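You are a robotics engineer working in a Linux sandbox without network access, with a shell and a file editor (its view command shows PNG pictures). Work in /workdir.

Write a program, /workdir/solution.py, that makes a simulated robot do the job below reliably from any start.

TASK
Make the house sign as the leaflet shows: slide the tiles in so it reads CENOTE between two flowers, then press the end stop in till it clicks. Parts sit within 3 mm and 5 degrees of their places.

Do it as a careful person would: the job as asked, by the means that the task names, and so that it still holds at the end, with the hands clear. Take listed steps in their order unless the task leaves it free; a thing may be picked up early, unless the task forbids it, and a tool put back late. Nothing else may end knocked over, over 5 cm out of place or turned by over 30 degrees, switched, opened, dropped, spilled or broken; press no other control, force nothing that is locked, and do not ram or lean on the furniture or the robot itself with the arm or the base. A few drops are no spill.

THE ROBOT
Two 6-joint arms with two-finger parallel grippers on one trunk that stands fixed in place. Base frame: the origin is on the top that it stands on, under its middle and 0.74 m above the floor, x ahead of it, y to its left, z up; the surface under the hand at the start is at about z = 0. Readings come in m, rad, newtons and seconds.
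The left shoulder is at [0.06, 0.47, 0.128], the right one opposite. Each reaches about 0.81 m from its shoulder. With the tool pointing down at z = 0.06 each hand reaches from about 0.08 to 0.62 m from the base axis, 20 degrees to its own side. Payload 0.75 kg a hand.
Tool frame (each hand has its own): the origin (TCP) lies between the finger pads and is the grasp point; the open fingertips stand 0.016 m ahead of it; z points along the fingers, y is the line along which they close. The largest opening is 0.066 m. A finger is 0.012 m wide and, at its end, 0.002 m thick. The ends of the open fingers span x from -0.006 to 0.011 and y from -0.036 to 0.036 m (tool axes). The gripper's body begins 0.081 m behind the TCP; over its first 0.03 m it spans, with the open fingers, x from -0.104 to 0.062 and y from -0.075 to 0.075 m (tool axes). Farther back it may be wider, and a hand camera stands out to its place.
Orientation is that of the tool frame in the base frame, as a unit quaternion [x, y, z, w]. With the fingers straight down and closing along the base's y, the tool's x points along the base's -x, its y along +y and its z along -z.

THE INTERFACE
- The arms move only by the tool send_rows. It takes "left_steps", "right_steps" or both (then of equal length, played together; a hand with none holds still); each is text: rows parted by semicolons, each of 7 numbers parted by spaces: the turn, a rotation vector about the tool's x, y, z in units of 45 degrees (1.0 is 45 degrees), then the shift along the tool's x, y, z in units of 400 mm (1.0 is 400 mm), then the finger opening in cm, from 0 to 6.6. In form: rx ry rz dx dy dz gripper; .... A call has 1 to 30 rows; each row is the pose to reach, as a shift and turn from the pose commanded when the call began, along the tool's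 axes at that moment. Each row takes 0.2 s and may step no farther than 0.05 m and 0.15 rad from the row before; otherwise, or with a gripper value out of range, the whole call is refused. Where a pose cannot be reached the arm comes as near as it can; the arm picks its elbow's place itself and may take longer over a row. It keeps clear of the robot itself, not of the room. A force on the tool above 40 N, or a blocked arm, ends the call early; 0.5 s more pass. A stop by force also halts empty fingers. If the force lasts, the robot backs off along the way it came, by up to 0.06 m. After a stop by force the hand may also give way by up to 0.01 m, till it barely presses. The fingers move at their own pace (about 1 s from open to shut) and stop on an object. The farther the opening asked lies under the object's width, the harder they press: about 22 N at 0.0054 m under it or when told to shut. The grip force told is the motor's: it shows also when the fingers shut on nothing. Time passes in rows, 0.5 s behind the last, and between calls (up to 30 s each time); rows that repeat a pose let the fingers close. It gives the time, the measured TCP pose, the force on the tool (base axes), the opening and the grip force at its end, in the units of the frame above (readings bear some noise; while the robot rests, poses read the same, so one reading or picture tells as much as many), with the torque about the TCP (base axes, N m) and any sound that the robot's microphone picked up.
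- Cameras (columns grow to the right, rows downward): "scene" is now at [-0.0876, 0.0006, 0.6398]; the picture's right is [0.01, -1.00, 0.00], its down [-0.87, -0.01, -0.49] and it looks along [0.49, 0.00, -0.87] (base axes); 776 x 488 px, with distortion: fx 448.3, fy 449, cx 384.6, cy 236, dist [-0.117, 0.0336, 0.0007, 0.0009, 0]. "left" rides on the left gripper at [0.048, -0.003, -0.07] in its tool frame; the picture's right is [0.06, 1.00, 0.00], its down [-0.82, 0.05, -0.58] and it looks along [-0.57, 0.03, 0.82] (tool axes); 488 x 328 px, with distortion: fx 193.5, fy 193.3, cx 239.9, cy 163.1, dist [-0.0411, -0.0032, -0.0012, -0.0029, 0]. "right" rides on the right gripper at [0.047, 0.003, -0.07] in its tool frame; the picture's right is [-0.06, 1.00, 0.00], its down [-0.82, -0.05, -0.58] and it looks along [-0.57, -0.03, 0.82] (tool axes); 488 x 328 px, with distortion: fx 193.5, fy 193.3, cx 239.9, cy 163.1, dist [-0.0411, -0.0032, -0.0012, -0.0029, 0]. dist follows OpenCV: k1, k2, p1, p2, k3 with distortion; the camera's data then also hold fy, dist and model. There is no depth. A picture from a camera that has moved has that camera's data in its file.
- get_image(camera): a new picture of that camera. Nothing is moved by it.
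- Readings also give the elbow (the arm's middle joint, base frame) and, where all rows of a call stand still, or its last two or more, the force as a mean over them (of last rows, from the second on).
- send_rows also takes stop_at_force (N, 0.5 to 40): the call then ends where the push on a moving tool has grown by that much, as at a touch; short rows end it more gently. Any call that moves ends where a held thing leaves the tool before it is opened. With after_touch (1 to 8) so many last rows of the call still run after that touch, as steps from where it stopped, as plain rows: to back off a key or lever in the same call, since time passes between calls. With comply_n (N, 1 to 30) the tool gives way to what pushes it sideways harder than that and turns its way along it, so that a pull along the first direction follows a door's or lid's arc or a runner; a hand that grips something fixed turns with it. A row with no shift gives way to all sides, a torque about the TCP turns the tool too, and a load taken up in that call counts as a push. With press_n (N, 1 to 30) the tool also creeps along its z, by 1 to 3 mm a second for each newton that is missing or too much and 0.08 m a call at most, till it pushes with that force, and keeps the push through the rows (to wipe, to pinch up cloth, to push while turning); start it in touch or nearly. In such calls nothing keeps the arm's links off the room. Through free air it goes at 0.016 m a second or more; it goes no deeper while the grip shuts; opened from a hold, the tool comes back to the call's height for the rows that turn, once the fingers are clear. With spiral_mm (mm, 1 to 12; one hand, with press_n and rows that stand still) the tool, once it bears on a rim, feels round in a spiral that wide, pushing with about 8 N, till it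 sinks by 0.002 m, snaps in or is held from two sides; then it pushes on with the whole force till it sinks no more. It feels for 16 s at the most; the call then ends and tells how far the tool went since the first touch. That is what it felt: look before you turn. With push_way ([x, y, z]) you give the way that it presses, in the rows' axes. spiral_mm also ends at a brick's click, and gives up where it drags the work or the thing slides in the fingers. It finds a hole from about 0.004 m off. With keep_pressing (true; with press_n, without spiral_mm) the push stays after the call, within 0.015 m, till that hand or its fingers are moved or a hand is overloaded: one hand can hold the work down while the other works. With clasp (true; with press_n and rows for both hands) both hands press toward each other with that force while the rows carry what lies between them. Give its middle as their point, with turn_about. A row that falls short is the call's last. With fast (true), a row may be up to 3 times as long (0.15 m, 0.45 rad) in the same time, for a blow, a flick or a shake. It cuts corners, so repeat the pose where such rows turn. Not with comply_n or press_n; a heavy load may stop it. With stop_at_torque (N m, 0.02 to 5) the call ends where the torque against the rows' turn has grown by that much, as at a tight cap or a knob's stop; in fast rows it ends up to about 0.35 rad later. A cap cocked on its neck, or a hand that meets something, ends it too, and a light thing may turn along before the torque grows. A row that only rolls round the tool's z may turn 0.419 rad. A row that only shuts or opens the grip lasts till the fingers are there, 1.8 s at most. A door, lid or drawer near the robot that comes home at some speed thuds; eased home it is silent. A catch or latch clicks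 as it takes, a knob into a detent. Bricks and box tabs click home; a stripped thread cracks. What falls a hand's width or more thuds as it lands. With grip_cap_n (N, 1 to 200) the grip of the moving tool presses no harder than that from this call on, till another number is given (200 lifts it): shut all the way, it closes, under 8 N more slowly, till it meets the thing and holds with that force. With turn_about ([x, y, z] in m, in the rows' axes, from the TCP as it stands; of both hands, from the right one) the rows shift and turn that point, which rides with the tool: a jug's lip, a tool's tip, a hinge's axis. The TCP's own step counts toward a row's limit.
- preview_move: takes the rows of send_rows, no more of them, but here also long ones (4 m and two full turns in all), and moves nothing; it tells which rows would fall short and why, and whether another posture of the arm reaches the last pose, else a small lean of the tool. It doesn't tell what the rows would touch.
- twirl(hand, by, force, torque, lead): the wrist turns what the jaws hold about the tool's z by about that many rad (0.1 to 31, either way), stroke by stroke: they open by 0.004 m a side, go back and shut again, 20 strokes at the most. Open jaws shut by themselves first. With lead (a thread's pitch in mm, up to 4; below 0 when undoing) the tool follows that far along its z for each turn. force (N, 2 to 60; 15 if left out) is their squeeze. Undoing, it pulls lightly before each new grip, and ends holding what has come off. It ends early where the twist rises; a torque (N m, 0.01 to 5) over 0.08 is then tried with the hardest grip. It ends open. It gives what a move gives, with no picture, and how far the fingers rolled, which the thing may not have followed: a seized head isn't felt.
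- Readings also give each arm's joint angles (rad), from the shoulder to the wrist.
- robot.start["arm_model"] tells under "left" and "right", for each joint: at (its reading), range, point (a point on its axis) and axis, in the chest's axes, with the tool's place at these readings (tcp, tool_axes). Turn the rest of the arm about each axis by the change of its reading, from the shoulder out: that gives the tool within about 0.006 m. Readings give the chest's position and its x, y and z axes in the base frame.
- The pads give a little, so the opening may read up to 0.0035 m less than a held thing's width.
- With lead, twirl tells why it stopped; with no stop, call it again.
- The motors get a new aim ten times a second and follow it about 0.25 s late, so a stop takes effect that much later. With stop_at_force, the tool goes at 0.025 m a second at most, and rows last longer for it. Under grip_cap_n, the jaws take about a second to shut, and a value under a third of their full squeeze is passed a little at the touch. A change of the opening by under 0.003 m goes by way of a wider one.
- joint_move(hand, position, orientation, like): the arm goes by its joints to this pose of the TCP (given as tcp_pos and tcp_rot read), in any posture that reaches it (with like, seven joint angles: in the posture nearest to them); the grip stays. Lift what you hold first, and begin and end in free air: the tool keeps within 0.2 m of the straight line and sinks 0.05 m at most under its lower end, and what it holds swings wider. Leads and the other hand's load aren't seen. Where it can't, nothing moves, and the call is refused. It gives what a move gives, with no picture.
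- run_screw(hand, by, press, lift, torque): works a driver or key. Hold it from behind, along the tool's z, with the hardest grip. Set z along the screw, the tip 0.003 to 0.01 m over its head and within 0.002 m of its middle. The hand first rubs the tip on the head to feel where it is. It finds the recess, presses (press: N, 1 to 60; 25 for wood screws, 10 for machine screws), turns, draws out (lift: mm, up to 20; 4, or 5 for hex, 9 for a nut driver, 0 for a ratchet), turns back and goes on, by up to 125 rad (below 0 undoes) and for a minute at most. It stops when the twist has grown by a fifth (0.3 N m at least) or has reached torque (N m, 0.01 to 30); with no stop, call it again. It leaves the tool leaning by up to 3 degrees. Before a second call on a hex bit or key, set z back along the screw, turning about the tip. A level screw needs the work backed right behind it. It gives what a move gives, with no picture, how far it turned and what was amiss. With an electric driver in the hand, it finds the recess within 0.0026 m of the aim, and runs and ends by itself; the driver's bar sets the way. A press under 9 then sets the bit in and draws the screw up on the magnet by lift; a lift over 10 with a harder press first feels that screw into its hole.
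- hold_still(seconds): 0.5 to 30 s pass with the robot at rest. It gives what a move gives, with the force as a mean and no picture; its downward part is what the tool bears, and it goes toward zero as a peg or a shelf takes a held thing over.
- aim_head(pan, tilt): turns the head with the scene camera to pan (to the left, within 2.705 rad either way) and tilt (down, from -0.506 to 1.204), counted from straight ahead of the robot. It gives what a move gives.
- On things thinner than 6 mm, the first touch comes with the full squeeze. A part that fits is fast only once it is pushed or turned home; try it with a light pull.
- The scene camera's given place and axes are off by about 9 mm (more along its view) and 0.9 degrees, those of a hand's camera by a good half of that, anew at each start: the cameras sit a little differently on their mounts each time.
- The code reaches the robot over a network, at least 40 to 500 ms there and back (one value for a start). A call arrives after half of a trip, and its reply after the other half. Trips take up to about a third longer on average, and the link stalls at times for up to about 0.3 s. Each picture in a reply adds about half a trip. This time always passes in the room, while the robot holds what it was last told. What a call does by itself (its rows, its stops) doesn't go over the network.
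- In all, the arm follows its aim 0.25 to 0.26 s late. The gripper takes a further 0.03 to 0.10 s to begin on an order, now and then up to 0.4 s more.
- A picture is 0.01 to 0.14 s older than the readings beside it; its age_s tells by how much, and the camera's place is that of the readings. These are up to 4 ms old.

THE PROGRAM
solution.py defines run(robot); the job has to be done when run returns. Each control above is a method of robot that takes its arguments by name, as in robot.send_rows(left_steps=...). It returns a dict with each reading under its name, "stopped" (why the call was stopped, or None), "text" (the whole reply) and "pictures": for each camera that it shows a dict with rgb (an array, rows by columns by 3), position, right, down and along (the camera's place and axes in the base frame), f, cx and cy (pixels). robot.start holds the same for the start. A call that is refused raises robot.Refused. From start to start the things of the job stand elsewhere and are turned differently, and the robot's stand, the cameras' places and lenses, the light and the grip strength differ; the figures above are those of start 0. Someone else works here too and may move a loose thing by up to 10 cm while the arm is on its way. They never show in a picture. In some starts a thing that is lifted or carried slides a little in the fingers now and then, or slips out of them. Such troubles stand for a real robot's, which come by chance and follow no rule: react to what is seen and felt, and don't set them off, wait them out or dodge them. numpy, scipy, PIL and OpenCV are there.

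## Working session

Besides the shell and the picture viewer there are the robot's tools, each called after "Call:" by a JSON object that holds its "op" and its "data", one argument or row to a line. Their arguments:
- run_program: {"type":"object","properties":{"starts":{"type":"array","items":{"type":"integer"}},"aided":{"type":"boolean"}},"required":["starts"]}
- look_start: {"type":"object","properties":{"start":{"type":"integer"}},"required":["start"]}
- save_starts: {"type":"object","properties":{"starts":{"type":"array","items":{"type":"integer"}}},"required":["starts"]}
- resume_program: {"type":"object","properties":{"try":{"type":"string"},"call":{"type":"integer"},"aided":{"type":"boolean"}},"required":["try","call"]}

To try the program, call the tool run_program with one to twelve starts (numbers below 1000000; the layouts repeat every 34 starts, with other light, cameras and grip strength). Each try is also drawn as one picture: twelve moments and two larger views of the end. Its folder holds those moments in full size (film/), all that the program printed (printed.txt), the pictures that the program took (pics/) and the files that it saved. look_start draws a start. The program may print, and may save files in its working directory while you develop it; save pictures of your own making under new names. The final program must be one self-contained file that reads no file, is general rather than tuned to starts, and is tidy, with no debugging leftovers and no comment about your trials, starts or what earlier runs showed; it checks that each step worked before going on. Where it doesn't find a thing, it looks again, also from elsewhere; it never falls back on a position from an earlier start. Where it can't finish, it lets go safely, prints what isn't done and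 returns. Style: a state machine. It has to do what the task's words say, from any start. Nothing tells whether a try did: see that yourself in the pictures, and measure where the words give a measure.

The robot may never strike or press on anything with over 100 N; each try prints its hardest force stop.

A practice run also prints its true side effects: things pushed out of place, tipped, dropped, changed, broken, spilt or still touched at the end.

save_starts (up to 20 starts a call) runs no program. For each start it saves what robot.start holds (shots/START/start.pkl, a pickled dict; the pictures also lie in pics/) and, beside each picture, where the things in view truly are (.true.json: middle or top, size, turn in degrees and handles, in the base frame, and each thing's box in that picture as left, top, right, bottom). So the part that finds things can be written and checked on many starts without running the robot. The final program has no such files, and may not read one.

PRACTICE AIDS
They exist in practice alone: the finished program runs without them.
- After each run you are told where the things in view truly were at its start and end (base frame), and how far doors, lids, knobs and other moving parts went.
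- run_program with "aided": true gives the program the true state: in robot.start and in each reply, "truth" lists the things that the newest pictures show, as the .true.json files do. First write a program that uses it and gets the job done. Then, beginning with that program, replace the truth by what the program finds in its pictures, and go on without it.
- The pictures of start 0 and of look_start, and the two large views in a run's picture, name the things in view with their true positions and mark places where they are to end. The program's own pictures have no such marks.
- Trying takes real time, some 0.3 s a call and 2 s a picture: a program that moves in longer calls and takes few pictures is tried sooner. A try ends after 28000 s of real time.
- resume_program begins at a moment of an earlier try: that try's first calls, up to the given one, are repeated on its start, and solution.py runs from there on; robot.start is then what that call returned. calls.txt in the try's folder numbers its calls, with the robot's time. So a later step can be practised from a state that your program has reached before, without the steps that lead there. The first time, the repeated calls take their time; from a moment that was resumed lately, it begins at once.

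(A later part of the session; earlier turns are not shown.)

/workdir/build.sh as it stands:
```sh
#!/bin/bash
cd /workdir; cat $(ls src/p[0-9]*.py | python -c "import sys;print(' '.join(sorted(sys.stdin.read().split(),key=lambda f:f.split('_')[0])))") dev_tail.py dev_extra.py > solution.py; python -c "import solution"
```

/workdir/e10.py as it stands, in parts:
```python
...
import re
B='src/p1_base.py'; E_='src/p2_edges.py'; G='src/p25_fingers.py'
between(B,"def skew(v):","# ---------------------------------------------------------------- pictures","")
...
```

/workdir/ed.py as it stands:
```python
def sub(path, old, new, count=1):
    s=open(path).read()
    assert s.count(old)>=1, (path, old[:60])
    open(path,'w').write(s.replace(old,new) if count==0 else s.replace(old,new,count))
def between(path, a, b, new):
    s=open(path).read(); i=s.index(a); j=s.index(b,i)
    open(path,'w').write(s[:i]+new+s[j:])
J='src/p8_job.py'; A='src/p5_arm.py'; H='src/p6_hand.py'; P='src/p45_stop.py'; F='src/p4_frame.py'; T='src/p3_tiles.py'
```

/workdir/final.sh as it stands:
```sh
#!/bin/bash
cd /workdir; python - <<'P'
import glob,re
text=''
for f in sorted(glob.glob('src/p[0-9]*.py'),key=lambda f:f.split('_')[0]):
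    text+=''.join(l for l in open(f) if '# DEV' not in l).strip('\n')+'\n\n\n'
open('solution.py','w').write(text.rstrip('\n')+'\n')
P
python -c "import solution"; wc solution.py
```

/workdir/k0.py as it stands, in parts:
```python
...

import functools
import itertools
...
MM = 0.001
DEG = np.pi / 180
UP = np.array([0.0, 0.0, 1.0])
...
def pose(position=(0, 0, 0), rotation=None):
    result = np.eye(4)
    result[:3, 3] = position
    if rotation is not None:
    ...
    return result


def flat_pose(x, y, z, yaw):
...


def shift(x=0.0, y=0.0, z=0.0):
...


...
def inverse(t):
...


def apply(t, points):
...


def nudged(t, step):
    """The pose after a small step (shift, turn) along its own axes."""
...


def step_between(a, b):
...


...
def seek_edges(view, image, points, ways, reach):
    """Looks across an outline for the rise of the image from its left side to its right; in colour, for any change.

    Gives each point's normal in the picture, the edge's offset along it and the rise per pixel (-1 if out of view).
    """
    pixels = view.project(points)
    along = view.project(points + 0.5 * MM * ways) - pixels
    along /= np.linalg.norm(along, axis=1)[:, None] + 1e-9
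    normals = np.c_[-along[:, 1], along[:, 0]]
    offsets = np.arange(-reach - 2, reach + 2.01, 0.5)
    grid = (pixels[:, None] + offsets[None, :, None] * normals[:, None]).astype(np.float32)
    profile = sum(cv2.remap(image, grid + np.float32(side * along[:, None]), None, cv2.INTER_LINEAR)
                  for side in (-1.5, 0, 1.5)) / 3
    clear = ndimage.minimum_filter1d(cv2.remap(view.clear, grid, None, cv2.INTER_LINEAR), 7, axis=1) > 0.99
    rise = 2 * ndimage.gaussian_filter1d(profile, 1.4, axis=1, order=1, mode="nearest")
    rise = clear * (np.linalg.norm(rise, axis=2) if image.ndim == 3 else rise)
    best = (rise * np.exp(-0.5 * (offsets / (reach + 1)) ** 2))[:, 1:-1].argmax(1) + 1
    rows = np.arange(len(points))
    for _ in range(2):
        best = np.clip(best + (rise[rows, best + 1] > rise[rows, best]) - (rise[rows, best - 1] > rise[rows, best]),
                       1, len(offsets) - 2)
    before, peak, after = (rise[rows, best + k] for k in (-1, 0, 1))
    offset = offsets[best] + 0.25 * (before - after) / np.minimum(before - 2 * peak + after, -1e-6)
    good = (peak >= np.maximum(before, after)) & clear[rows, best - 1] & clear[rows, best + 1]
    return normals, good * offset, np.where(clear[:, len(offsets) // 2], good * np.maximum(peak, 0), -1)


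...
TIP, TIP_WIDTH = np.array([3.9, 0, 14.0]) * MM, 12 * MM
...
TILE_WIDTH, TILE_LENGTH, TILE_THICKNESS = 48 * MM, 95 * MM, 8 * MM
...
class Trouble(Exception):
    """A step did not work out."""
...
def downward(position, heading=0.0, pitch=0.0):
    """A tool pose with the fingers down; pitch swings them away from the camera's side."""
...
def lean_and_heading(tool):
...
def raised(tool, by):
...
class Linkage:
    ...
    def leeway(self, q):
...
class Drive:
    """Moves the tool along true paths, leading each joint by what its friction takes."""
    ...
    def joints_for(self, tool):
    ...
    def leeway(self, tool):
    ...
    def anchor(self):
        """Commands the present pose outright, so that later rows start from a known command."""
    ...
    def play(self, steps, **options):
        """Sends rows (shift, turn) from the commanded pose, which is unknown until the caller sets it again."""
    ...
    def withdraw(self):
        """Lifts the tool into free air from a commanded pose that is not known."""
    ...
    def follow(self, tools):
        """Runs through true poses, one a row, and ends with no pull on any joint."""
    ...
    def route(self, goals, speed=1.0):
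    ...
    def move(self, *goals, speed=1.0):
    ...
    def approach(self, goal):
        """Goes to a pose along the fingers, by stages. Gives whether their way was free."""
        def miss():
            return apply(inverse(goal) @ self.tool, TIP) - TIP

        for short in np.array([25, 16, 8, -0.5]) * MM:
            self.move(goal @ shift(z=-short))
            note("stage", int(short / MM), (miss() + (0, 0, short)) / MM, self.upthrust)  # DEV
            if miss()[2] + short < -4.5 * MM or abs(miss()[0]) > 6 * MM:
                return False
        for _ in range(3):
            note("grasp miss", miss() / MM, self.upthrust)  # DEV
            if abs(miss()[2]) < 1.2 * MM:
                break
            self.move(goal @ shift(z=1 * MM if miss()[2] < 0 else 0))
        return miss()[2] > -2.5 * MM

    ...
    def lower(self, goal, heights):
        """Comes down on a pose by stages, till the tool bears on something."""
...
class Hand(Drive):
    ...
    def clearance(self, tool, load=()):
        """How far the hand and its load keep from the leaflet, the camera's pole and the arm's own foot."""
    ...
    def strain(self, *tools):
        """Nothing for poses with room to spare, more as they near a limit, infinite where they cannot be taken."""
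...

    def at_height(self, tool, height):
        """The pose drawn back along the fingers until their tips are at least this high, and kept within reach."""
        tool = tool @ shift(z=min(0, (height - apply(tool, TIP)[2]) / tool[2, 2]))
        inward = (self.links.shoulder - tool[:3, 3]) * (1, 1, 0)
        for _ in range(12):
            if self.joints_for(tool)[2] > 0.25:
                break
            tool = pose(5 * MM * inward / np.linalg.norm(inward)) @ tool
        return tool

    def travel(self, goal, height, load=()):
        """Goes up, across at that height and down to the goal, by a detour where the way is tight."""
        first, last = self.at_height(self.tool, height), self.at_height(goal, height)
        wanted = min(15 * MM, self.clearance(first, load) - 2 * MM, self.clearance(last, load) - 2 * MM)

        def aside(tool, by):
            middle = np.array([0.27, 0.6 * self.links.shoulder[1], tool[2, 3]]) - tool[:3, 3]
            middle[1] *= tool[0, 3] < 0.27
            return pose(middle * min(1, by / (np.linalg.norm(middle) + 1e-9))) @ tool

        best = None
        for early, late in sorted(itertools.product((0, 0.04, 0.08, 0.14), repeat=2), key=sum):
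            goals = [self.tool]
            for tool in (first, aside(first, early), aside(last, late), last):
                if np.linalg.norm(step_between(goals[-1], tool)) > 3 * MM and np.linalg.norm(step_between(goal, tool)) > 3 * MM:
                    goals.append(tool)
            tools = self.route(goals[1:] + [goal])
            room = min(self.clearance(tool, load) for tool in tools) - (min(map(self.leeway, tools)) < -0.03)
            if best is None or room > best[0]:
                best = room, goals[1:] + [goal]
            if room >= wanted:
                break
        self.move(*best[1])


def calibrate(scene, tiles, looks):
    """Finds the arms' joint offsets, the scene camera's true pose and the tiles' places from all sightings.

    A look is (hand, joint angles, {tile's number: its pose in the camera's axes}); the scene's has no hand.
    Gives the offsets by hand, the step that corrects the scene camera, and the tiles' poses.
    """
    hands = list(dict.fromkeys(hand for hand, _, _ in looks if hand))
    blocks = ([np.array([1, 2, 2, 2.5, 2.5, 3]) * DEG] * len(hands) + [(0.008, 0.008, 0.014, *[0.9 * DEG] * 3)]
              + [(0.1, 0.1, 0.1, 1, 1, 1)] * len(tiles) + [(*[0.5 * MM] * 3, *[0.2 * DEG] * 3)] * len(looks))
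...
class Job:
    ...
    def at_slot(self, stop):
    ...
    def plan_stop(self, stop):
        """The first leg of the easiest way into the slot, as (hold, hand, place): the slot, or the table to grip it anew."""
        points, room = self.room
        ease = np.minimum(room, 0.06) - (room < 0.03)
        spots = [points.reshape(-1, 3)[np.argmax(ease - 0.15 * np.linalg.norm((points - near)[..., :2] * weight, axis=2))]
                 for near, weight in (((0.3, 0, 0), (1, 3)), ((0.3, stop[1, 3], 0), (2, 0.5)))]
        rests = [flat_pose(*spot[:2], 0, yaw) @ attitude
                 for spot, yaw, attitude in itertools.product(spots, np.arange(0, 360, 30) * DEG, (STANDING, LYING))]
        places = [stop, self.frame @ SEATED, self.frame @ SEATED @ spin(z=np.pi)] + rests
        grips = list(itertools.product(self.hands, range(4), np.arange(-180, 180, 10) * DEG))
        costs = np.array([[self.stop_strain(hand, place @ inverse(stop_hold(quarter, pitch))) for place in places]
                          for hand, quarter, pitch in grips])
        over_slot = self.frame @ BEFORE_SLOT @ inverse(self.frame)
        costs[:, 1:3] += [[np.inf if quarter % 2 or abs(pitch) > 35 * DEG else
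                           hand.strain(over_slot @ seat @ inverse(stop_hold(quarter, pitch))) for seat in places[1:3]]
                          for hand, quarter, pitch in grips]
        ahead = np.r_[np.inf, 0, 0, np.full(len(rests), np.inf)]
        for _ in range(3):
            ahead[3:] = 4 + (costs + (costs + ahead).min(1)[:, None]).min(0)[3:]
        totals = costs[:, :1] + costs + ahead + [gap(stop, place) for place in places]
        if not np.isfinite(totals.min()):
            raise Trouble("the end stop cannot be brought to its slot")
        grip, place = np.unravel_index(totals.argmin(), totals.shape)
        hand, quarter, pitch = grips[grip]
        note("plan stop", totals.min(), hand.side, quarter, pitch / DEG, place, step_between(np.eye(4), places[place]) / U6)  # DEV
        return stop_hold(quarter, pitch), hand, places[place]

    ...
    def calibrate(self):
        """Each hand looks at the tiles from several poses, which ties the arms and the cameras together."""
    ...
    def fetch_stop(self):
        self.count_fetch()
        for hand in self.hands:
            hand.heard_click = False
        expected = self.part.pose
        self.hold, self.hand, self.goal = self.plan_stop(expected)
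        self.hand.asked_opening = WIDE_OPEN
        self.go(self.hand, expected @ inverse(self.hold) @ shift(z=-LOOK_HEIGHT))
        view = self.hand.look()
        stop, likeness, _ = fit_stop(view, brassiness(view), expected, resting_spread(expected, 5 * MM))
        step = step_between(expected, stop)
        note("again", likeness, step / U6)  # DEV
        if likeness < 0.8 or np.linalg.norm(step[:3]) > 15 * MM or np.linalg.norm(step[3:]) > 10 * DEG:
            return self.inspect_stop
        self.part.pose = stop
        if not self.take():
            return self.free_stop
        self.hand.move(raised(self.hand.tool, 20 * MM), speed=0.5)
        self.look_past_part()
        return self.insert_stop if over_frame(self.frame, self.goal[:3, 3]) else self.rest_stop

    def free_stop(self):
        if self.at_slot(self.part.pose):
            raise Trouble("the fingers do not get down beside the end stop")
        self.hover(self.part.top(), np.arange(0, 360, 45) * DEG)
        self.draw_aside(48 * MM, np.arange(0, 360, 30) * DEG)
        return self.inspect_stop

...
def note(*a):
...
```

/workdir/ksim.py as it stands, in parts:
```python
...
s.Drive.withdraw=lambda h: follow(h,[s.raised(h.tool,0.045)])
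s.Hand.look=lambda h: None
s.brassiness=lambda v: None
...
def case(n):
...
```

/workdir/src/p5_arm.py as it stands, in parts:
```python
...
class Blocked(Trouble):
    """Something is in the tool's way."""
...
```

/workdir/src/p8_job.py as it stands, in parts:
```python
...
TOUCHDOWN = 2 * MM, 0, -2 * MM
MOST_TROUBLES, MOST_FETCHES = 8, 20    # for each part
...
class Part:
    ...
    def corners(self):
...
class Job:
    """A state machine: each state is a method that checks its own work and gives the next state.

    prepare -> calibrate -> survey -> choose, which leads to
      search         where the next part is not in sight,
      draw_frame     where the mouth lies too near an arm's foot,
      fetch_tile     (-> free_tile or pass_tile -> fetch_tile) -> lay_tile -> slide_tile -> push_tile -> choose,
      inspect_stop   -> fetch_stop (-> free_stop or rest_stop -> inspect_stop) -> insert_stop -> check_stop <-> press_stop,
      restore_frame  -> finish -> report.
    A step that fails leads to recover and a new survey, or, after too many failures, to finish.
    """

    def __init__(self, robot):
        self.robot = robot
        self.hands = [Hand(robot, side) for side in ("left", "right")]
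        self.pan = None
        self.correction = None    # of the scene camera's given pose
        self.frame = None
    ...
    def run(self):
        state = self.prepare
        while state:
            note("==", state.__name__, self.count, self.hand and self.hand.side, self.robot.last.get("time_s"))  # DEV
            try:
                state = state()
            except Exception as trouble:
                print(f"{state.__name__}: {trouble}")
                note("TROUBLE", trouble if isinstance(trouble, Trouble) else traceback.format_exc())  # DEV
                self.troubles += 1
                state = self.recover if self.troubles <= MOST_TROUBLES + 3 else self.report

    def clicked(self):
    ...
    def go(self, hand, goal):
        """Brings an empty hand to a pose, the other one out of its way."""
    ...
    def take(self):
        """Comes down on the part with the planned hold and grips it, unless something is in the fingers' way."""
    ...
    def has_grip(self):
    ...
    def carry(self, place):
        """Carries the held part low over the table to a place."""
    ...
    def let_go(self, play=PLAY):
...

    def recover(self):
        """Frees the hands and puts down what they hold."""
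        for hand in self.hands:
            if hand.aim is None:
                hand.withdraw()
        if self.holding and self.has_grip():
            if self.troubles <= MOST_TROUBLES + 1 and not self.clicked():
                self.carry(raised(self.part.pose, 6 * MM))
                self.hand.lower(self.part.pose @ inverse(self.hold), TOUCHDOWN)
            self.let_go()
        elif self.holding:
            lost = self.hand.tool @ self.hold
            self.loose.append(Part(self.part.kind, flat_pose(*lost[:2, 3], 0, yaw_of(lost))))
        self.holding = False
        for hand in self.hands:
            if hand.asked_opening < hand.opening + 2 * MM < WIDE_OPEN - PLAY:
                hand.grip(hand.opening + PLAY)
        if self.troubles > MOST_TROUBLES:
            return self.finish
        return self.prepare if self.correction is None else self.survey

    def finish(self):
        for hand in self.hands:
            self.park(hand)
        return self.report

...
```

```bash
cd /workdir && cat > e41.py <<'E'
from ed import *
sub(A,'''            self.move(goal @ shift(z=-short))
            note("stage", int(short / MM), (miss() + (0, 0, short)) / MM, self.upthrust)  # DEV
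            if np.hypot(np.linalg.norm(miss()[:2]), min(0, miss()[2] + short)) > 5 * MM:
                raise Blocked("the fingers meet something")
''','''            for _ in range(2):
                self.move(goal @ shift(z=-short))
                note("stage", int(short / MM), (miss() + (0, 0, short)) / MM, self.upthrust)  # DEV
                if np.hypot(np.linalg.norm(miss()[:2]), min(0, miss()[2] + short)) < 4.5 * MM:
                    break
            else:
                raise Blocked("the fingers meet something")
''')
between(H,'    def at_height(','def calibrate(','''    def at_height(self, tool, height):
        """The pose drawn back, or else up, until the fingertips are at least this high, and kept within reach."""
        rise = max(0, height - apply(tool, TIP)[2])
        tool = min(tool @ shift(z=rise / tool[2, 2]), raised(tool, rise), key=lambda tool: round(min(self.strain(tool), 99) / 3))
        inward = (self.links.shoulder - tool[:3, 3]) * (1, 1, 0)
        for _ in range(12):
            if self.joints_for(tool)[2] > 0.25:
                break
            tool = pose(5 * MM * inward / np.linalg.norm(inward)) @ tool
        return tool

    def travel(self, goal, height, load=()):
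        """Goes up, across at that height and down to the goal, by a detour where the way is tight."""
        first, last = self.at_height(self.tool, height), self.at_height(goal, height)
        wanted = min(15 * MM, self.clearance(first, load) - 2 * MM, self.clearance(last, load) - 2 * MM)

        def aside(tool, by, upright):
            middle = np.array([0.27, 0.6 * self.links.shoulder[1], tool[2, 3]]) - tool[:3, 3]
            middle[1] *= tool[0, 3] < 0.27
            if upright:
                tool = downward(tool[:3, 3] + 20 * MM * UP, lean_and_heading(tool)[1])
            return pose(middle * min(1, by / (np.linalg.norm(middle) + 1e-9))) @ tool

        best = None
        detours = sorted(itertools.product((0, 0.04, 0.08, 0.14), repeat=2), key=sum)
        for upright, (early, late) in itertools.product((False, True), detours):
            goals = [self.tool]
            for tool in (first, aside(first, early, upright), aside(last, late, upright), last):
                if np.linalg.norm(step_between(goals[-1], tool)) > 3 * MM and np.linalg.norm(step_between(goal, tool)) > 3 * MM:
                    goals.append(tool)
            tools = self.route(goals[1:] + [goal])
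            room = min(self.clearance(tool, load) for tool in tools) - (min(map(self.leeway, tools)) < -0.03)
            if best is None or room > best[0] + 2 * MM * upright:
                best = room, goals[1:] + [goal]
            if room >= wanted or upright < 0:
                break
        self.move(*best[1])


''')
sub(H,' or upright < 0','')
E
python3 e41.py; ./build.sh && cp solution.py k0.py && time python3 ksim.py k0.py 0 68 l
```

```text
27 fetch_stop: the right arm cannot reach that far [ 468. -453.] [(10.8, 'r', 1, 50, (352, 0, 17))] lee 0.72 clear 89
57 fetch_stop: the end stop cannot be brought to its slot [ 168. -377.] [] lee 0.49 clear 16
ok 66 of 68 cost [ 8.  12.  12.3 16.1] legs [ 0  0 31 33  2] leeway [0.09 0.24 0.35] clear [11.09 19.96 39.67] low [ 3.04 15.87 15.87] time 3.994454678367166
real	2m17.373s
user	4m28.992s
sys	0m0.302s
```

```bash
cd /workdir && cat > e42.py <<'E'
from ed import *
sub(H,'''        tool = min(tool @ shift(z=rise / tool[2, 2]), raised(tool, rise), key=lambda tool: round(min(self.strain(tool), 99) / 3))
''','''        drawn, lifted = tool @ shift(z=rise / tool[2, 2]), raised(tool, rise)
        tool = lifted if self.strain(lifted) + 2 < self.strain(drawn) else drawn
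''')
E
python3 e42.py; ./build.sh && cp solution.py k0.py; cat > t46.py <<'E'
import sys; n=int(sys.argv[1]); att=sys.argv[2]; sys.argv=['x','k0.py','0','1',att]
from ksim import *
import traceback
U6=np.r_[[MM]*3,[DEG]*3]
mv=s.Drive.move
def move(h,*goals,speed=1.0):
    try: mv(h,*goals,speed=speed)
    except s.Trouble:
        traceback.print_stack(limit=5)
        for g in (h.tool,)+goals: print(g[:3,3]/MM, [np.round(v/DEG) for v in s.lean_and_heading(g)], h.joints_for(g), h.leeway(g))
        for t in h.route(goals): print('   ',h.joints_for(t),round(h.leeway(t),2))
        raise
s.Drive.move=move
print(case(n))
E
python3 t46.py 27 l
```

```text
[ 471.87 -453.41   84.  ] [array([ 0., -0.,  0.]), np.float64(0.0)] [ 0.06  0.46  1.51 -0.05  1.18  0.03] 0.9518872438827393
[ 520.54 -450.09   63.72] [array([-3., 40.,  0.]), np.float64(4.0)] [ 0.07  1.24  0.36 -0.06  2.25 -0.03] -0.052351725426996065
[ 509.74 -450.77   50.82] [array([-3., 40.,  0.]), np.float64(4.0)] [ 0.07  1.17  0.54 -0.06  2.14 -0.03] 0.0592100686007635
    [ 0.06  0.51  1.44 -0.05  1.26  0.02] 0.9
    [ 0.06  0.62  1.29 -0.05  1.42  0.01] 0.78
    [ 0.06  0.73  1.13 -0.05  1.58  0.  ] 0.62
    [ 0.07  0.86  0.96 -0.05  1.75 -0.01] 0.45
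    [ 0.07  0.99  0.76 -0.06  1.94 -0.02] 0.26
    [ 0.07  1.16  0.5  -0.06  2.15 -0.03] 0.05
    [ 0.07  1.24  0.36 -0.06  2.25 -0.03] -0.05
    [ 0.07  1.19  0.48 -0.06  2.18 -0.03] 0.02
    [ 0.07  1.18  0.52 -0.06  2.15 -0.03] 0.05
    [ 0.07  1.17  0.54 -0.06  2.14 -0.03] 0.06
(27, 'fetch_stop: the right arm cannot reach that far', array([ 468., -453.]), [(10.8, 'r', 1, 50, (352, 0, 17))], np.float64(0.720511410149852), np.float64(0.08876433121019109), np.float64(0.13999999999999999), 1.497180461883545)  File "/workdir/ksim.py", line 49, in case
    name=state.__name__; state=state()
  File "/workdir/k0.py", line 1786, in fetch_stop
    self.go(self.hand, expected @ inverse(self.hold) @ shift(z=-LOOK_HEIGHT))
  File "/workdir/k0.py", line 1365, in go
    hand.travel(goal, self.height_over(hand.tool, goal) + 25 * MM)
  File "/workdir/k0.py", line 1070, in travel
    self.move(*best[1])
  File "/workdir/t46.py", line 9, in move
    traceback.print_stack(limit=5)
```

```bash
cd /workdir && cat > e43.py <<'E'
from ed import *
between(H,'    def at_height(','    def travel(','''    def at_height(self, tool, height):
        """The pose drawn back along the fingers, or else straight up, till their tips are this high, and kept within reach."""
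        rise = max(0, height - apply(tool, TIP)[2])
        inward = (self.links.shoulder - tool[:3, 3]) * (1, 1, 0)
        options = [pose(by * inward / np.linalg.norm(inward)) @ higher for by in np.arange(0, 65, 5) * MM
                   for higher in (tool @ shift(z=rise / tool[2, 2]), raised(tool, rise))]
        return next((option for option in options if np.isfinite(self.strain(option))), options[0])

''')
sub(J,'''                state = self.recover if self.troubles <= MOST_TROUBLES + 3 else self.report
''','''                state = self.report if self.troubles > MOST_TROUBLES + 4 else self.put_down if state == self.recover else self.recover
''')
between(J,'    def recover(self):','        elif self.holding:','''    def recover(self):
        """Frees the hands and puts what they hold back where it was taken."""
        for hand in self.hands:
            if hand.aim is None:
                hand.withdraw()
        if self.holding and self.has_grip():
            if not self.clicked():
                self.carry(raised(self.part.pose, 6 * MM))
                self.hand.lower(self.part.pose @ inverse(self.hold), TOUCHDOWN)
            self.let_go()
''')
sub(J,'''    def finish(self):
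''','''    def put_down(self):
        """Lowers a part that cannot be put back straight down, as far as it goes, and lets go."""
        hand = self.hand
        if self.holding:
            if hand.aim is None:
                hand.anchor()
            height = apply(hand.tool @ self.hold, self.part.corners())[:, 2].min()
            with contextlib.suppress(Trouble):
                hand.lower(raised(hand.tool, -height), np.arange(height, -2 * MM, -5 * MM))
            self.let_go()
        return self.recover

    def finish(self):
''')
sub('src/p1_base.py','import functools','import contextlib\nimport functools')
sub(J,"A step that fails leads to recover and a new survey,","A step that fails leads to recover (-> put_down) and a new survey,")
E
python3 e43.py; ./build.sh && cp solution.py k0.py; time python3 ksim.py k0.py 0 68 l;  grep -n "A step that fails" src/p8_job.py
```

```text
57 fetch_stop: the end stop cannot be brought to its slot [ 168. -377.] [] lee 0.49 clear 16
ok 67 of 68 cost [ 8.  12.  12.3 16.1] legs [ 0  0 32 33  2] leeway [0.05 0.24 0.35] clear [11.09 20.1  40.24] low [ 3.04 15.87 15.87] time 3.948193479986752
64:    A step that fails leads to recover (-> put_down) and a new survey, or, after too many failures, to finish.
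real	2m15.939s
user	4m26.812s
sys	0m0.299s
```

```bash
cd /workdir && cat > e44.py <<'E'
from ed import *
sub(J,'''        if not np.isfinite(totals.min()):
            raise Trouble("the end stop cannot be brought to its slot")
''','''        if not np.isfinite(totals.min()):
            return None
''')
sub(J,'''the slot, or the table to grip it anew."""
        points, room''','''the slot, or the table to grip it anew.

        Gives None where there is no way.
        """
        points, room''')
sub(J,'''        self.hold, self.hand, self.goal = self.plan_stop(expected)
''','''        plan = self.plan_stop(expected)
        if plan is None:
            return self.free_stop
        self.hold, self.hand, self.goal = plan
''')
sub(J,'''    def free_stop(self):
        if self.at_slot(self.part.pose):
            raise Trouble("the fingers do not get down beside the end stop")
''','''    def free_stop(self):
        """Draws a stop that the fingers cannot get round into the open."""
        if self.at_slot(self.part.pose):
            raise Trouble("the fingers do not get round the end stop")
''')
sub('ksim.py','s.Hand.look=','''def play(h,steps,**o): follow(h,[s.nudged(h.tool,st) for st in steps])
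s.Drive.play=play
s.Hand.look=''')
E
python3 e44.py; ./build.sh && cp solution.py k0.py; python3 t46.py 57 l; time python3 ksim.py k0.py 68 136 l
```

```text
(57, 'ok', array([ 168., -377.]), [(17.2, 'r', 3, -120, (300, -492, 7)), (8.0, 'r', 1, 50, (300, -492, 17)), (0.5, 'r', 2, 0, (115, -204, 19))], np.float64(0.3578338289781078), np.float64(0.0056344012975043795), np.float64(0.015869576393583468), 5.741037607192993)
ok 136 of 136 cost [ 8.   11.95 13.   16.  ] legs [ 0  0 69 64  3] leeway [0.02 0.24 0.36] clear [ 4.5  18.16 44.13] low [ 3.04 15.87 15.87] time 4.267283734153299
real	4m51.722s
user	9m35.786s
sys	0m0.519s
```

```bash
cd /workdir && cat > dev_extra.py <<'E'
def _c(self):
    self.count = 8
    self.hands[0].offsets = np.array([2.42,-0.95,1.42,-6.51,-0.22,-5.55]) * DEG
    self.hands[1].offsets = np.array([0.74,0.74,-0.29,-1.84,-0.72,4.26]) * DEG
    for hand in self.hands:
        hand.take(hand.reply)
    self.correction = np.array([13.23,-1.01,-17.45,1,0.13,-1.25]) * U6
    self.newest = Part("*", flat_pose(-0.033, 0, TILE_THICKNESS, 0))
    return self.survey
_c.__name__ = 'calibrate'
Job.calibrate = _c
E
./build.sh; sed -n '/def calibrate(self)/,/def survey/p' src/p8_job.py | tail -22
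```

```text
        looks = [(None, None, {number: inverse(scene.pose) @ tile.pose for number, tile in enumerate(self.loose)})]
        for hand in self.hands:
            side = np.sign(hand.home[1, 3])
            reach = {tile: gap(tile.pose, pose(hand.links.shoulder)) for tile in self.loose}
            near, far = (min(reach, key=lambda tile: abs(reach[tile] - best)) for best in (0.3, 0.52))
            for tile, heading, pitch in ((far, 0, 10), (far, -80, 0), (near, -80, 0), (near, 10, -10)):
                goal = downward((*tile.pose[:2, 3], 0.1), side * heading * DEG, pitch * DEG) @ shift(x=0.01)
                while (hand.clearance(goal) < 0.04 or hand.leeway(goal) < 0.15) and goal[0, 3] > 0.25:
                    goal = shift(-0.01) @ goal
                self.go(hand, goal)
                view = hand.look()
                seen = {number: self.spot_tile(view, other, 0.045) for number, other in enumerate(self.loose)
                        if gap(other.pose, goal) < 0.13}
                looks.append((hand, hand.q, {number: inverse(view.pose) @ place for number, place in seen.items() if place is not None}))
        offsets, self.correction, places = calibrate(scene.pose, [tile.pose for tile in self.loose], looks)
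        note("offsets", [o / DEG for o in offsets.values()], self.correction / U6)  # DEV
        for hand in self.hands:
            hand.offsets = offsets[hand]
            hand.take(hand.reply)
        return self.survey

    def survey(self):
```

Call:
{"op": "resume_program", "data": {
  "try": "024_start32672",
  "call": 286,
  "aided": true
}}

```text
start 32672: the program ran to its end; ended at 752 s after 80 calls; force stops 0; side effects: none; picture: runs/027_start32672/film.png
truly, at the start (base frame, m): iron sign frame middle [0.197, 0.009, 0.01], turned 79.0 degrees; flower tile middle [0.429, -0.061, 0.015], turned -90.0 degrees; letter tile middle [0.399, 0.178, 0.016], turned -87.0 degrees; letter tile middle [0.405, -0.23, 0.016], turned 90.0 degrees; letter tile middle [0.4, 0.359, 0.016], turned -89.0 degrees; letter tile middle [0.414, 0.025, 0.016], turned -89.0 degrees; letter tile middle [0.405, 0.277, 0.016], turned 84.0 degrees; letter tile middle [0.404, 0.097, 0.016], turned -82.0 degrees; flower tile middle [0.405, -0.15, 0.016], turned -90.0 degrees; end stop middle [0.336, -0.301, 0.013], turned -29.0 degrees; leaflet middle [0.605, 0.114, 0.133], turned -92.0 degrees
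truly, at the end (base frame, m): iron sign frame middle [0.197, 0.009, 0.01], turned 79.0 degrees; flower tile middle [0.237, 0.141, 0.014], turned 79.0 degrees; letter tile middle [0.18, -0.141, 0.014], turned 79.0 degrees; letter tile middle [0.228, 0.094, 0.014], turned 79.0 degrees; letter tile middle [0.199, -0.047, 0.014], turned 79.0 degrees; letter tile middle [0.209, 0.0, 0.014], turned 79.0 degrees; letter tile middle [0.218, 0.047, 0.014], turned 79.0 degrees; letter tile middle [0.19, -0.094, 0.014], turned 79.0 degrees; flower tile middle [0.17, -0.188, 0.014], turned 79.0 degrees; end stop middle [0.243, 0.174, 0.015], turned -101.0 degrees
Done: the sign reads CENOTE between two flowers and the end stop has clicked home.
```

```bash
cd /workdir && grep -v "in line" runs/027_start32672/notes.txt | cut -c1-200 | head -110
```

```text
[0] == prepare 0 None None
[6] left mount 0.92 [-9.4  -1.73 -2.34 -0.17  0.02  0.33]
[13] right mount 0.93 [ 5.16 -1.45 -8.4   0.14  0.02 -0.3 ]
[14] == calibrate 0 None 621.40
[14] == survey 8 None 621.40
[18] survey 8 [241.25 171.51  10.05   0.     0.    79.29] 
end stop [ 266.88 -334.57    6.99 -114.14   23.89  114.33]
[18] == choose 8 None 626.90
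[18] == inspect_stop 8 None 626.90
[20] stop [ 266.26 -335.08    7.1  -112.77   26.11  111.96] [-1.   -0.01 -0.01] [-0.62 -0.51  0.11]
[20] == fetch_stop 8 right 639.60
[20] plan stop 8.30 right 1 50.00 9 [324.   0.  17.   0.   0.  90.]
[22] again 0.964503 [-0.23 -2.1   3.34 -0.92 -1.08  0.05]
[23] stage 25 [ 0.56 -0.32 -0.34] -1.30
[24] stage 16 [ 0.49 -0.34 -0.62] 1.20
[25] stage 9 [-0.02 -0.61 -0.06] -2.20
[26] stage 4 [ 0.53 -0.54 -0.9 ] 1.90
[27] stage 0 [ 0.94 -1.36 -2.28] 9.20
[27] grasp miss [ 0.94 -1.36 -1.78] 9.20
[28] grasp miss [ 1.11 -1.67 -1.52] 12.80
[29] grasp miss [ 1.12 -1.43 -1.52] 8.80
[32] gripped 47.10 30.20
[34] held stop 0.9915468 [-0.24  0.21 -0.37  0.29  1.61  0.09]
[34] held stop 0.99128497 [-0.47  0.23 -0.4   0.26  0.09  0.09]
[34] held 0.99128497 [-0.47  0.23 -0.4   0.26  0.09  0.09]
[34] == rest_stop 8 right 667.40
[36] held stop 0.9943357 [-0.44  0.02 -0.2   0.2   0.79 -0.03]
[36] held stop 0.99433875 [-0.68  0.05 -0.17  0.19  0.05 -0.02]
[36] held 0.99433875 [-0.68  0.05 -0.17  0.19  0.05 -0.02]
[40] down [ 0.46 -0.1  -1.07 -0.24 -0.26  0.15]
[42] == inspect_stop 8 right 684.80
[45] stop [323.85   1.17  18.94  -0.24   0.71 -87.85] [-0.01 -0.01  1.  ] [-0.11  0.74  3.12]
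[45] == fetch_stop 8 left 694.90
[45] plan stop 0.38 left 0 0.00 2 [ 241.25  171.51   19.05   -0.     -0.   -100.71]
[47] again 0.9523491 [-0.2   1.38 -0.13 -0.75  0.69  0.54]
[48] stage 25 [0.66 0.26 2.02] 0.00
[49] stage 16 [-0.3   0.1  -0.04] -1.40
[50] stage 9 [ 0.04 -0.06 -0.05] -1.50
[51] stage 4 [ 0.14  0.09 -1.87] -3.40
[52] stage 0 [ 0.54  0.57 -0.17] -4.30
[52] grasp miss [0.54 0.57 0.33] -4.30
[53] gripped 13.10 27.70
[55] held stop 0.9985429 [ 0.07 -1.97 -1.34 -1.2   0.03 -0.28]
[55] held stop 0.9984974 [ 0.06 -1.83 -1.77 -0.06  0.03 -0.29]
[55] held 0.9984974 [ 0.06 -1.83 -1.77 -0.06  0.03 -0.29]
[55] == insert_stop 8 left 713.20
[57] held stop 0.98794955 [ 0.01  2.13 -0.45 -6.15  0.05  0.04]
[57] held 0.98794955 [0. 0. 0. 0. 0. 0.]
[57] landmark 0.76 [1.63 0.26 0.22 0.   0.   0.32]
[57] frame {'rim': (59, 1.0), 'end': (33, 1.0), 'slot': (27, 0.96), 'lip': (36, 1.0)} [-0.17  0.11 -1.76  0.01  0.07  0.14]
[59] held stop 0.9837396 [ 0.07  2.21 -0.41 -7.12  0.05  0.14]
[59] held 0.9837396 [0. 0. 0. 0. 0. 0.]
[59] refined [ 0.05  0.16  0.04  0.    0.   -0.16]
[62] above [-0.32 -0.04 11.    0.04  0.03 -0.03]
[64] down [-0.43 -0.09  3.64  0.1  -0.02 -0.02]
[68] == check_stop 8 left 732.80
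[72] landmark 0.64 [-0.02 -0.25  1.5   0.    0.   -0.16]
[72] frame {'rim': (141, 0.85), 'end': (29, 1.0), 'slot': (0, 0.0), 'lip': (105, 0.85)} [-0.45  0.08  0.2   0.15 -0.35  0.07]
[72] check 0.9678544 [-0.26 -2.67  0.89  0.31 -0.28  0.26] False
[72] == press_stop 8 left 736.40
[75] TEXT None ['heard: snap']
[75] pressed 0.00 1.30 [ 0.2   0.16 19.31] [-3.0, 4.5, 0.4] True
[76] == check_stop 8 left 745.10
[79] landmark 0.66 [ 0.47 -0.44  1.26  0.    0.   -0.32]
[79] frame {'rim': (117, 0.97), 'end': (29, 1.0), 'slot': (0, 0.0), 'lip': (103, 0.84)} [-0.08 -0.13  0.21  0.08 -0.5  -0.07]
[79] check 0.957769 [-0.07 -2.17  0.92  0.32 -0.31  0.11] True
[79] == restore_frame 8 left 747.90
[79] == finish 8 left 747.90
[80] == report 8 left 752.40
```

View /workdir/runs/027_start32672/film.png

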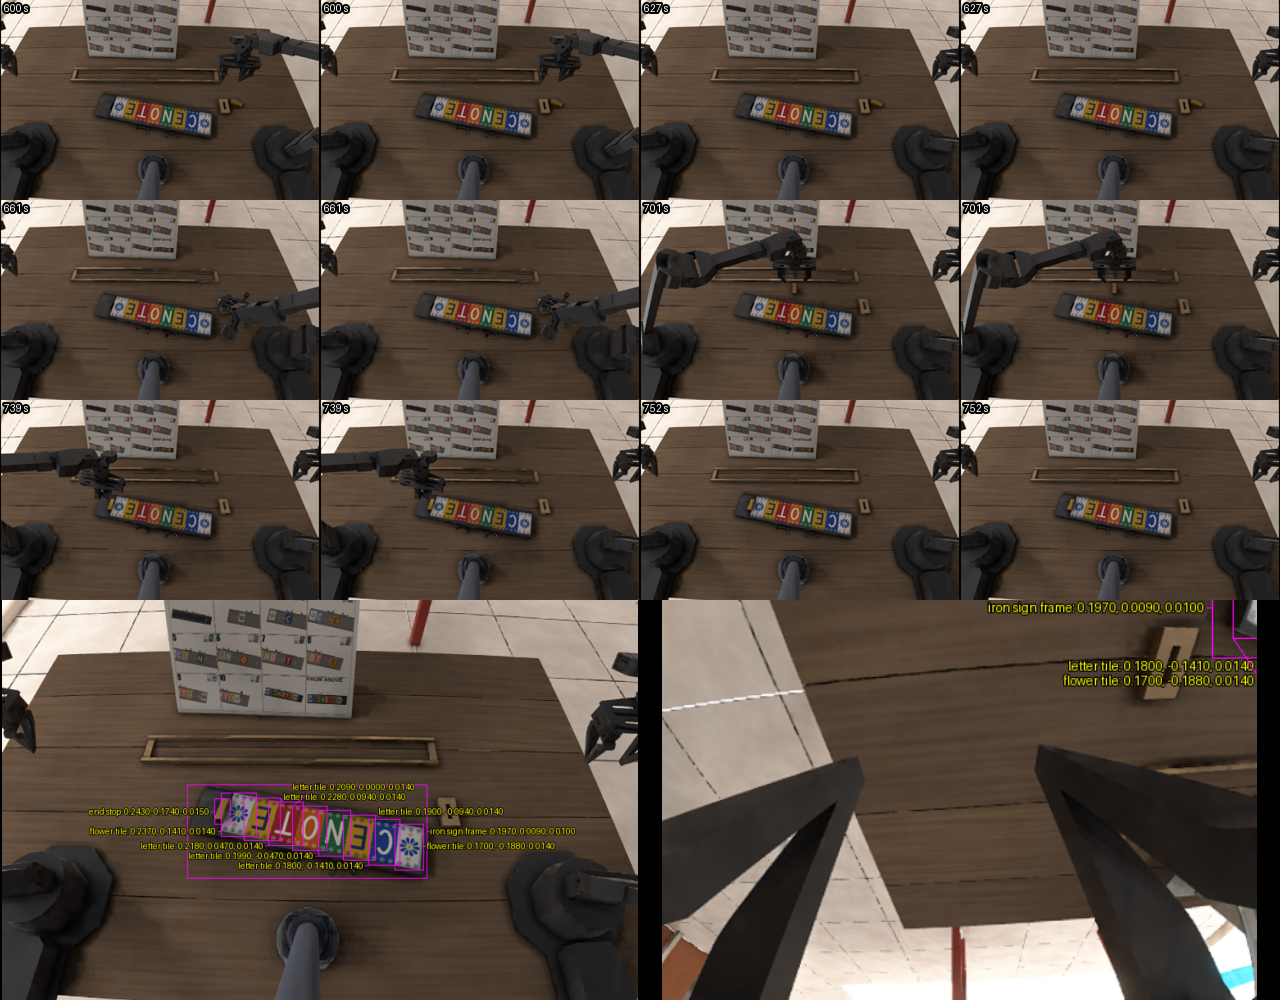

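```bash
cd /workdir && : > dev_extra.py && ./build.sh && cp solution.py k0.py && for a in s u e; do echo $a; python3 ksim.py k0.py 0 68 $a; done; ./final.sh
```

```text
< truncated: earlier output is in /tmp/bash_jobs.1000/7cf6b48f47a9/stdout >
] lee 0.21 clear 52
8 ok [ 259. -181.] [(26.8, 'r', 3, -130, (300, -155, 7)), (16.2, 'r', 3, -90, (300, -155, 7)), (11.5, 'l', 1, 50, (320, 0, 17)), (2.0, 'l', 2, 10, (229, 179, 20))] lee 0.20 clear 75
9 ok [ 271. -360.] [(21.4, 'r', 1, 140, (296, -488, 7)), (8.2, 'r', 1, 50, (300, -492, 17)), (0.4, 'r', 2, 0, (192, -236, 19))] lee 0.23 clear 5
10 ok [ 329. -468.] [(22.3, 'r', 3, -130, (160, 12, 7)), (8.2, 'l', 1, 50, (160, 12, 17)), (0.3, 'l', 0, 0, (309, 57, 20))] lee 0.07 clear 15
11 ok [ 332. -445.] [(22.1, 'r', 1, 140, (308, -367, 7)), (12.2, 'r', 3, -90, (308, -363, 7)), (8.3, 'r', 1, 50, (308, -363, 17)), (0.3, 'r', 0, 0, (204, -287, 20))] lee 0.08 clear 24
15 fetch_stop: 'end stop' does not get to its place [ 313. -566.] [] lee 0.50 clear 22
18 ok [ 238. -340.] [(20.7, 'r', 3, -130, (300, -467, 7)), (9.2, 'r', 1, 50, (300, 0, 17)), (1.0, 'l', 0, 0, (151, 108, 19))] lee 0.30 clear 4
19 free_stop: guard [ 217. -340.] [] lee 0.43 clear -4
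20 fetch_stop: 'end stop' does not get to its place [ 313. -264.] [] lee 0.57 clear 83
24 ok [ 231. -318.] [(23.0, 'r', 3, -130, (292, -431, 7)), (13.5, 'r', 3, -40, (284, 0, 17)), (1.6, 'l', 2, 0, (174, 161, 18))] lee 0.07 clear 7
25 fetch_stop: 'end stop' does not get to its place [ 317. -387.] [] lee 0.17 clear 82
27 ok [ 468. -453.] [(20.4, 'r', 1, 140, (300, -459, 7)), (8.7, 'r', 1, 50, (352, 0, 17)), (0.4, 'l', 2, 0, (214, 93, 19))] lee 0.05 clear 24
30 fetch_stop: 'end stop' does not get to its place [ 310. -320.] [] lee 0.63 clear 84
31 ok [ 199. -263.] [(22.0, 'r', 3, -130, (300, -231, 7)), (10.7, 'r', 1, 50, (308, -3, 17)), (0.6, 'l', 2, 0, (266, 220, 20))] lee 0.15 clear 4
43 ok [ 271. -352.] [(26.0, 'r', 3, -130, (300, -560, 7)), (16.3, 'r', 3, -40, (300, -560, 17)), (2.6, 'r', 0, 0, (192, -236, 19))] lee 0.24 clear 17
44 ok [ 280. -336.] [(21.8, 'r', 3, -130, (160, 12, 7)), (8.2, 'l', 1, 50, (160, 12, 17)), (0.3, 'l', 0, 0, (309, 57, 20))] lee 0.09 clear 32
45 ok [ 250. -504.] [(22.1, 'r', 3, -130, (308, -367, 7)), (12.2, 'r', 1, 90, (308, -363, 7)), (8.2, 'r', 1, 50, (308, -363, 17)), (0.3, 'r', 0, 0, (204, -287, 20))] lee 0.27 clear 24
46 ok [ 200. -490.] [(20.6, 'r', 3, -130, (300, -560, 7)), (10.9, 'r', 3, -40, (300, -560, 17)), (0.7, 'r', 2, 0, (250, -287, 20))] lee 0.17 clear 12
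47 ok [ 293. -460.] [(24.5, 'r', 1, 140, (300, -560, 7)), (11.6, 'r', 1, 50, (300, -560, 17)), (2.5, 'r', 0, -20, (222, -227, 19))] lee 0.00 clear 13
48 ok [ 296. -453.] [(20.6, 'r', 3, -130, (300, -484, 7)), (11.4, 'r', 3, -50, (300, -484, 17)), (0.7, 'r', 2, 0, (151, 53, 18))] lee 0.24 clear 8
49 ok [ 303. -444.] [(23.6, 'r', 1, 140, (292, -560, 7)), (12.0, 'r', 1, 90, (292, -560, 7)), (7.9, 'r', 1, 50, (292, -560, 17)), (0.7, 'r', 2, 0, (220, -4, 19))] lee 0.37 clear 12
50 fetch_stop: 'end stop' does not get to its place [ 290. -363.] [] lee 0.45 clear 25
51 ok [ 348. -432.] [(20.3, 'r', 3, -130, (300, -435, 7)), (10.5, 'r', 3, -50, (300, -435, 17)), (0.5, 'r', 2, 0, (125, -177, 19))] lee 0.26 clear 20
52 ok [ 253. -421.] [(21.3, 'r', 3, -130, (300, -556, 7)), (9.1, 'r', 1, 50, (300, 0, 17)), (0.6, 'l', 0, 0, (151, 108, 19))] lee 0.14 clear 8
54 ok [ 331. -258.] [(22.2, 'r', 3, -130, (304, -255, 7)), (10.1, 'r', 1, 50, (304, -255, 17)), (1.3, 'r', 2, 0, (267, -156, 19))] lee 0.04 clear 33
56 ok [ 426. -422.] [(20.2, 'r', 1, 140, (300, -484, 7)), (8.2, 'r', 1, 50, (300, -484, 17)), (0.4, 'r', 2, 0, (140, -242, 18))] lee 0.06 clear 29
57 fetch_stop: 'end stop' does not get to its place [ 168. -377.] [] lee 0.26 clear 12
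58 ok [ 219. -271.] [(23.1, 'r', 1, 140, (292, -431, 7)), (13.5, 'r', 1, 50, (300, -435, 17)), (5.2, 'r', 0, 0, (284, 0, 17)), (1.0, 'l', 2, 0, (174, 161, 18))] lee 0.26 clear 8
63 free_stop: guard [ 229. -460.] [] lee 0.43 clear -5
65 fetch_stop: 'end stop' does not get to its place [ 270. -206.] [] lee 0.68 clear 77
ok 59 of 68 cost [17.5  18.4  22.44 26.8 ] legs [ 0  0  0 53  6] leeway [0.   0.06 0.28] clear [ 3.85  8.16 28.28] low [3.04 5.87 5.87] time 11.276779080138487
e
Still running in the background as job /tmp/bash_jobs.1000/7cf6b48f47a9 (pid 9949).
```

```bash
cat /tmp/bash_jobs.1000/7cf6b48f47a9/stdout | cut -c1-220 | head -12
```

```text
s
ok 68 of 68 cost [0.37 0.75 4.6  5.8 ] legs [ 0 45 23] leeway [0.18 0.3  0.58] clear [15.91 20.55 57.76] low [58.14 72.3  86.5 ] time 1.7564167801071615
u
4 ok [ 260. -379.] [(22.2, 'r', 3, -130, (300, -299, 7)), (12.3, 'r', 1, 90, (300, -299, 7)), (8.5, 'r', 1, 50, (300, -299, 17)), (0.8, 'r', 2, 0, (172, -241, 19))] lee 0.21 clear 52
8 ok [ 259. -181.] [(26.8, 'r', 3, -130, (300, -155, 7)), (16.2, 'r', 3, -90, (300, -155, 7)), (11.5, 'l', 1, 50, (320, 0, 17)), (2.0, 'l', 2, 10, (229, 179, 20))] lee 0.20 clear 75
9 ok [ 271. -360.] [(21.4, 'r', 1, 140, (296, -488, 7)), (8.2, 'r', 1, 50, (300, -492, 17)), (0.4, 'r', 2, 0, (192, -236, 19))] lee 0.23 clear 5
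10 ok [ 329. -468.] [(22.3, 'r', 3, -130, (160, 12, 7)), (8.2, 'l', 1, 50, (160, 12, 17)), (0.3, 'l', 0, 0, (309, 57, 20))] lee 0.07 clear 15
11 ok [ 332. -445.] [(22.1, 'r', 1, 140, (308, -367, 7)), (12.2, 'r', 3, -90, (308, -363, 7)), (8.3, 'r', 1, 50, (308, -363, 17)), (0.3, 'r', 0, 0, (204, -287, 20))] lee 0.08 clear 24
15 fetch_stop: 'end stop' does not get to its place [ 313. -566.] [] lee 0.50 clear 22
18 ok [ 238. -340.] [(20.7, 'r', 3, -130, (300, -467, 7)), (9.2, 'r', 1, 50, (300, 0, 17)), (1.0, 'l', 0, 0, (151, 108, 19))] lee 0.30 clear 4
19 free_stop: guard [ 217. -340.] [] lee 0.43 clear -4
20 fetch_stop: 'end stop' does not get to its place [ 313. -264.] [] lee 0.57 clear 83
```

```bash
sed -n '/^e$/,$p' /tmp/bash_jobs.1000/7cf6b48f47a9/stdout | cut -c1-220; cd /workdir; cat src/p45_stop.py
```

```text
e
57 rest_stop: guard [ 168. -377.] [(13.5, 'r', 2, 50, (300, -492, 17))] lee 0.14 clear -1
ok 67 of 68 cost [ 7.66  8.3  11.58 12.8 ] legs [ 0  0 64  3] leeway [0.04 0.22 0.36] clear [ 3.09 13.28 35.76] low [ 3.04 15.87 15.87] time 4.107766533599181
 1898 11884 94046 solution.py
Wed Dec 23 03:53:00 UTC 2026


# ---------------------------------------------------------------- the end stop
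# Its pose is that of its body's middle: x across its thickness, y along it, z away from the tongue.

def box(*ranges):
    return np.array(list(itertools.product(*ranges))) * MM


STOP_BODY = np.r_[box((-6.8, 6.8), (-22.4, 22.4), (-7.6, 7.9)), box((-5.7, 5.7), (-23.5, 23.5), (-7.6, 7.9)),
                  box((-5.7, 5.7), (-22.4, 22.4), (-8.7, 9))]
STOP_TONGUE = np.r_[box((-2.3, 2.3), (-15, 15), (-15.5, -8)), box((-1.3, 1.3), (-14, 14), (-17,))]
STOP_CORNERS = np.r_[STOP_BODY, STOP_TONGUE]
STOP_SIZE, TONGUE_DEPTH = np.array([14, 48, 18]) * MM, 8 * MM
STANDING, LYING = shift(z=17 * MM), shift(z=7 * MM) @ spin(y=np.pi / 2)
UPSIDE_DOWN, ON_END = shift(z=9 * MM) @ spin(y=np.pi), shift(z=24 * MM) @ spin(x=np.pi / 2)
SEATED = shift(z=9 * MM)


def brassiness(view):
    """One on brass, nothing on wood and iron."""
    yellow = np.log((view.rgb[..., :2].min(-1) + 8) / (view.rgb[..., 2] + 8))
    return np.clip((yellow - np.clip(np.median(yellow), 0.15, 0.3) - 0.1) / 0.3, 0, 1)


def outside_stop(view, stop, pixels):
    """How many pixels each lies outside the stop's silhouette."""
    distances = []
    for corners in (STOP_BODY, STOP_TONGUE):
        hull = cv2.convexHull(view.project(apply(stop, corners)).astype(np.float32))[:, 0]
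        normals = (np.roll(hull, -1, 0) - hull)[:, ::-1] * (1, -1)
        normals = normals / (np.linalg.norm(normals, axis=1)[:, None] + 1e-9)
        distances.append((pixels @ normals.T - (hull * normals).sum(1)).max(1))
    return np.minimum(*distances)


def fit_stop(view, brass, guess, spread):
    """Aligns the stop's silhouette, which may look a little swollen, with the brass in a picture.

    The spread is along and about the guess's axes. Gives the pose, the likeness (to 1) and the share in view.
    """
    stop, swell, stiffness = guess, 0.0, np.diag(1 / np.r_[spread, 1] ** 2)
    pixel = view.pixel_size(guess[:3, 3])
    for blur in np.maximum(np.array([4, 1.5, 0.5]) * MM / pixel, 0.8):
        outline = view.project(apply(stop, STOP_CORNERS))
        low = np.maximum(outline.min(0) - 3 * blur - 3, 0).astype(int)
        high = np.minimum(outline.max(0) + 3 * blur + 4, brass.shape[::-1]).astype(int)
        if (high - low < 5).any():
            return stop, 0.0, 0.0
        stride = max(1, int(blur))
        window = np.s_[low[1]:high[1]:stride, low[0]:high[0]:stride]
        pixels = np.moveaxis(np.mgrid[window][::-1], 0, -1)
        clear = view.clear[window] > 0

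        def smooth(image):
            return blurred_within(image.astype(np.float32), clear, blur / stride)[clear]

        def drawn(step):
            outside = outside_stop(view, nudged(stop, step[:6]), pixels.reshape(-1, 2)).reshape(clear.shape)
            return smooth(np.clip(0.5 + (swell + step[6] - outside) / (1.5 * stride), 0, 1))

        seen = smooth(cv2.blur(brass, (stride, stride))[window])
        steps = blur * np.repeat([0.2 * pixel, 10 * pixel, 0.2], (3, 3, 1))
        for _ in range(6):
            wanted = drawn(np.zeros(7))
            if wanted.sum() < 5:
                return stop, 0.0, 0.0
            slopes = np.stack([drawn(step) - wanted for step in np.diag(steps)], 1) / steps
            weights = np.full(len(seen), 0.15 * stride ** 2 / blur ** 2)
            step = robust_step(slopes, seen - wanted, weights, 0.4, stiffness, np.r_[step_between(stop, guess), -swell])
            stop, swell = nudged(stop, step[:6]), swell + step[6]
            if np.linalg.norm(step / steps) < 0.3:
                break
    near = outside_stop(view, stop, pixels[clear]) < 4 * MM / pixel
    likeness = 1 - ((seen - wanted)[near] ** 2).sum() / (wanted ** 2).sum()
    return stop, likeness, wanted.sum() * stride ** 2 / max(cv2.contourArea(cv2.convexHull(outline.astype(np.float32))), 1)


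def resting_spread(stop, reach):
    """The freedoms, in its own axes, of a stop that rests on something level."""
    return np.ravel([(reach, reach, 0.3 * MM), (DEG, DEG, 40 * DEG)] @ np.abs(stop[:3, :3]))


def find_stop(view, frame, area):
    """The end stop's pose within an area, however it rests there, or None."""
    brass = brassiness(view)
    points = view.top_down(area, 15 * MM, 2 * MM)[0]
    seen, clear = view.sample(points, brass)
    blobs, count = ndimage.label(ndimage.binary_opening((seen > 0.6) & clear, iterations=2))
    fits = []
    for blob in (points[blobs == number] for number in range(1, count + 1)):
        if not 80 < len(blob) < 700:
            continue
        x, y = np.linalg.eigh(np.cov(blob[:, :2].T))[1][:, 0]
        middle = blob.mean(0)
        grounds = [0]
        if over_frame(frame, middle):
            grounds.append(FLOOR + TILE_THICKNESS * (apply(inverse(frame), middle)[0] < LIP_END))
        for attitude, turns, doubt in ((shift(z=2 * MM) @ STANDING, (0, 40, -40), 0), (LYING, (0, 180, 40, 220, -40, 140), 0),
                                       (UPSIDE_DOWN, (0,), 0.05), (ON_END, (0, 90, 180, 270), 0.02)):
            for ground, turned in itertools.product(grounds, turns):
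                guess = flat_pose(*middle[:2], ground, np.arctan2(y, x) + turned * DEG) @ attitude
                stop, likeness, share = fit_stop(view, brass, guess, resting_spread(guess, 0.02))
                if likeness > 0.85 and share > 0.5:
                    fits.append((likeness - doubt, stop))
    return max(fits, key=lambda fit: fit[0])[1] if fits else None


def find_room(view, frame):
    """A grid of points on the table, and how far each lies from anything that stands on it."""
    points, colours, clear = view.top_down(TABLE, 5 * MM, 4 * MM)
    warm, light = ndimage.median_filter(warmth(colours), 3), np.log(colours.mean(2) + 8)
    taken = ~clear | (abs(warm - np.median(warm[clear])) > 0.15) | (light - ndimage.median_filter(light, 25) > 0.2)
    return points, 4 * MM * ndimage.distance_transform_edt(~taken & ~over_frame(frame, points))
```

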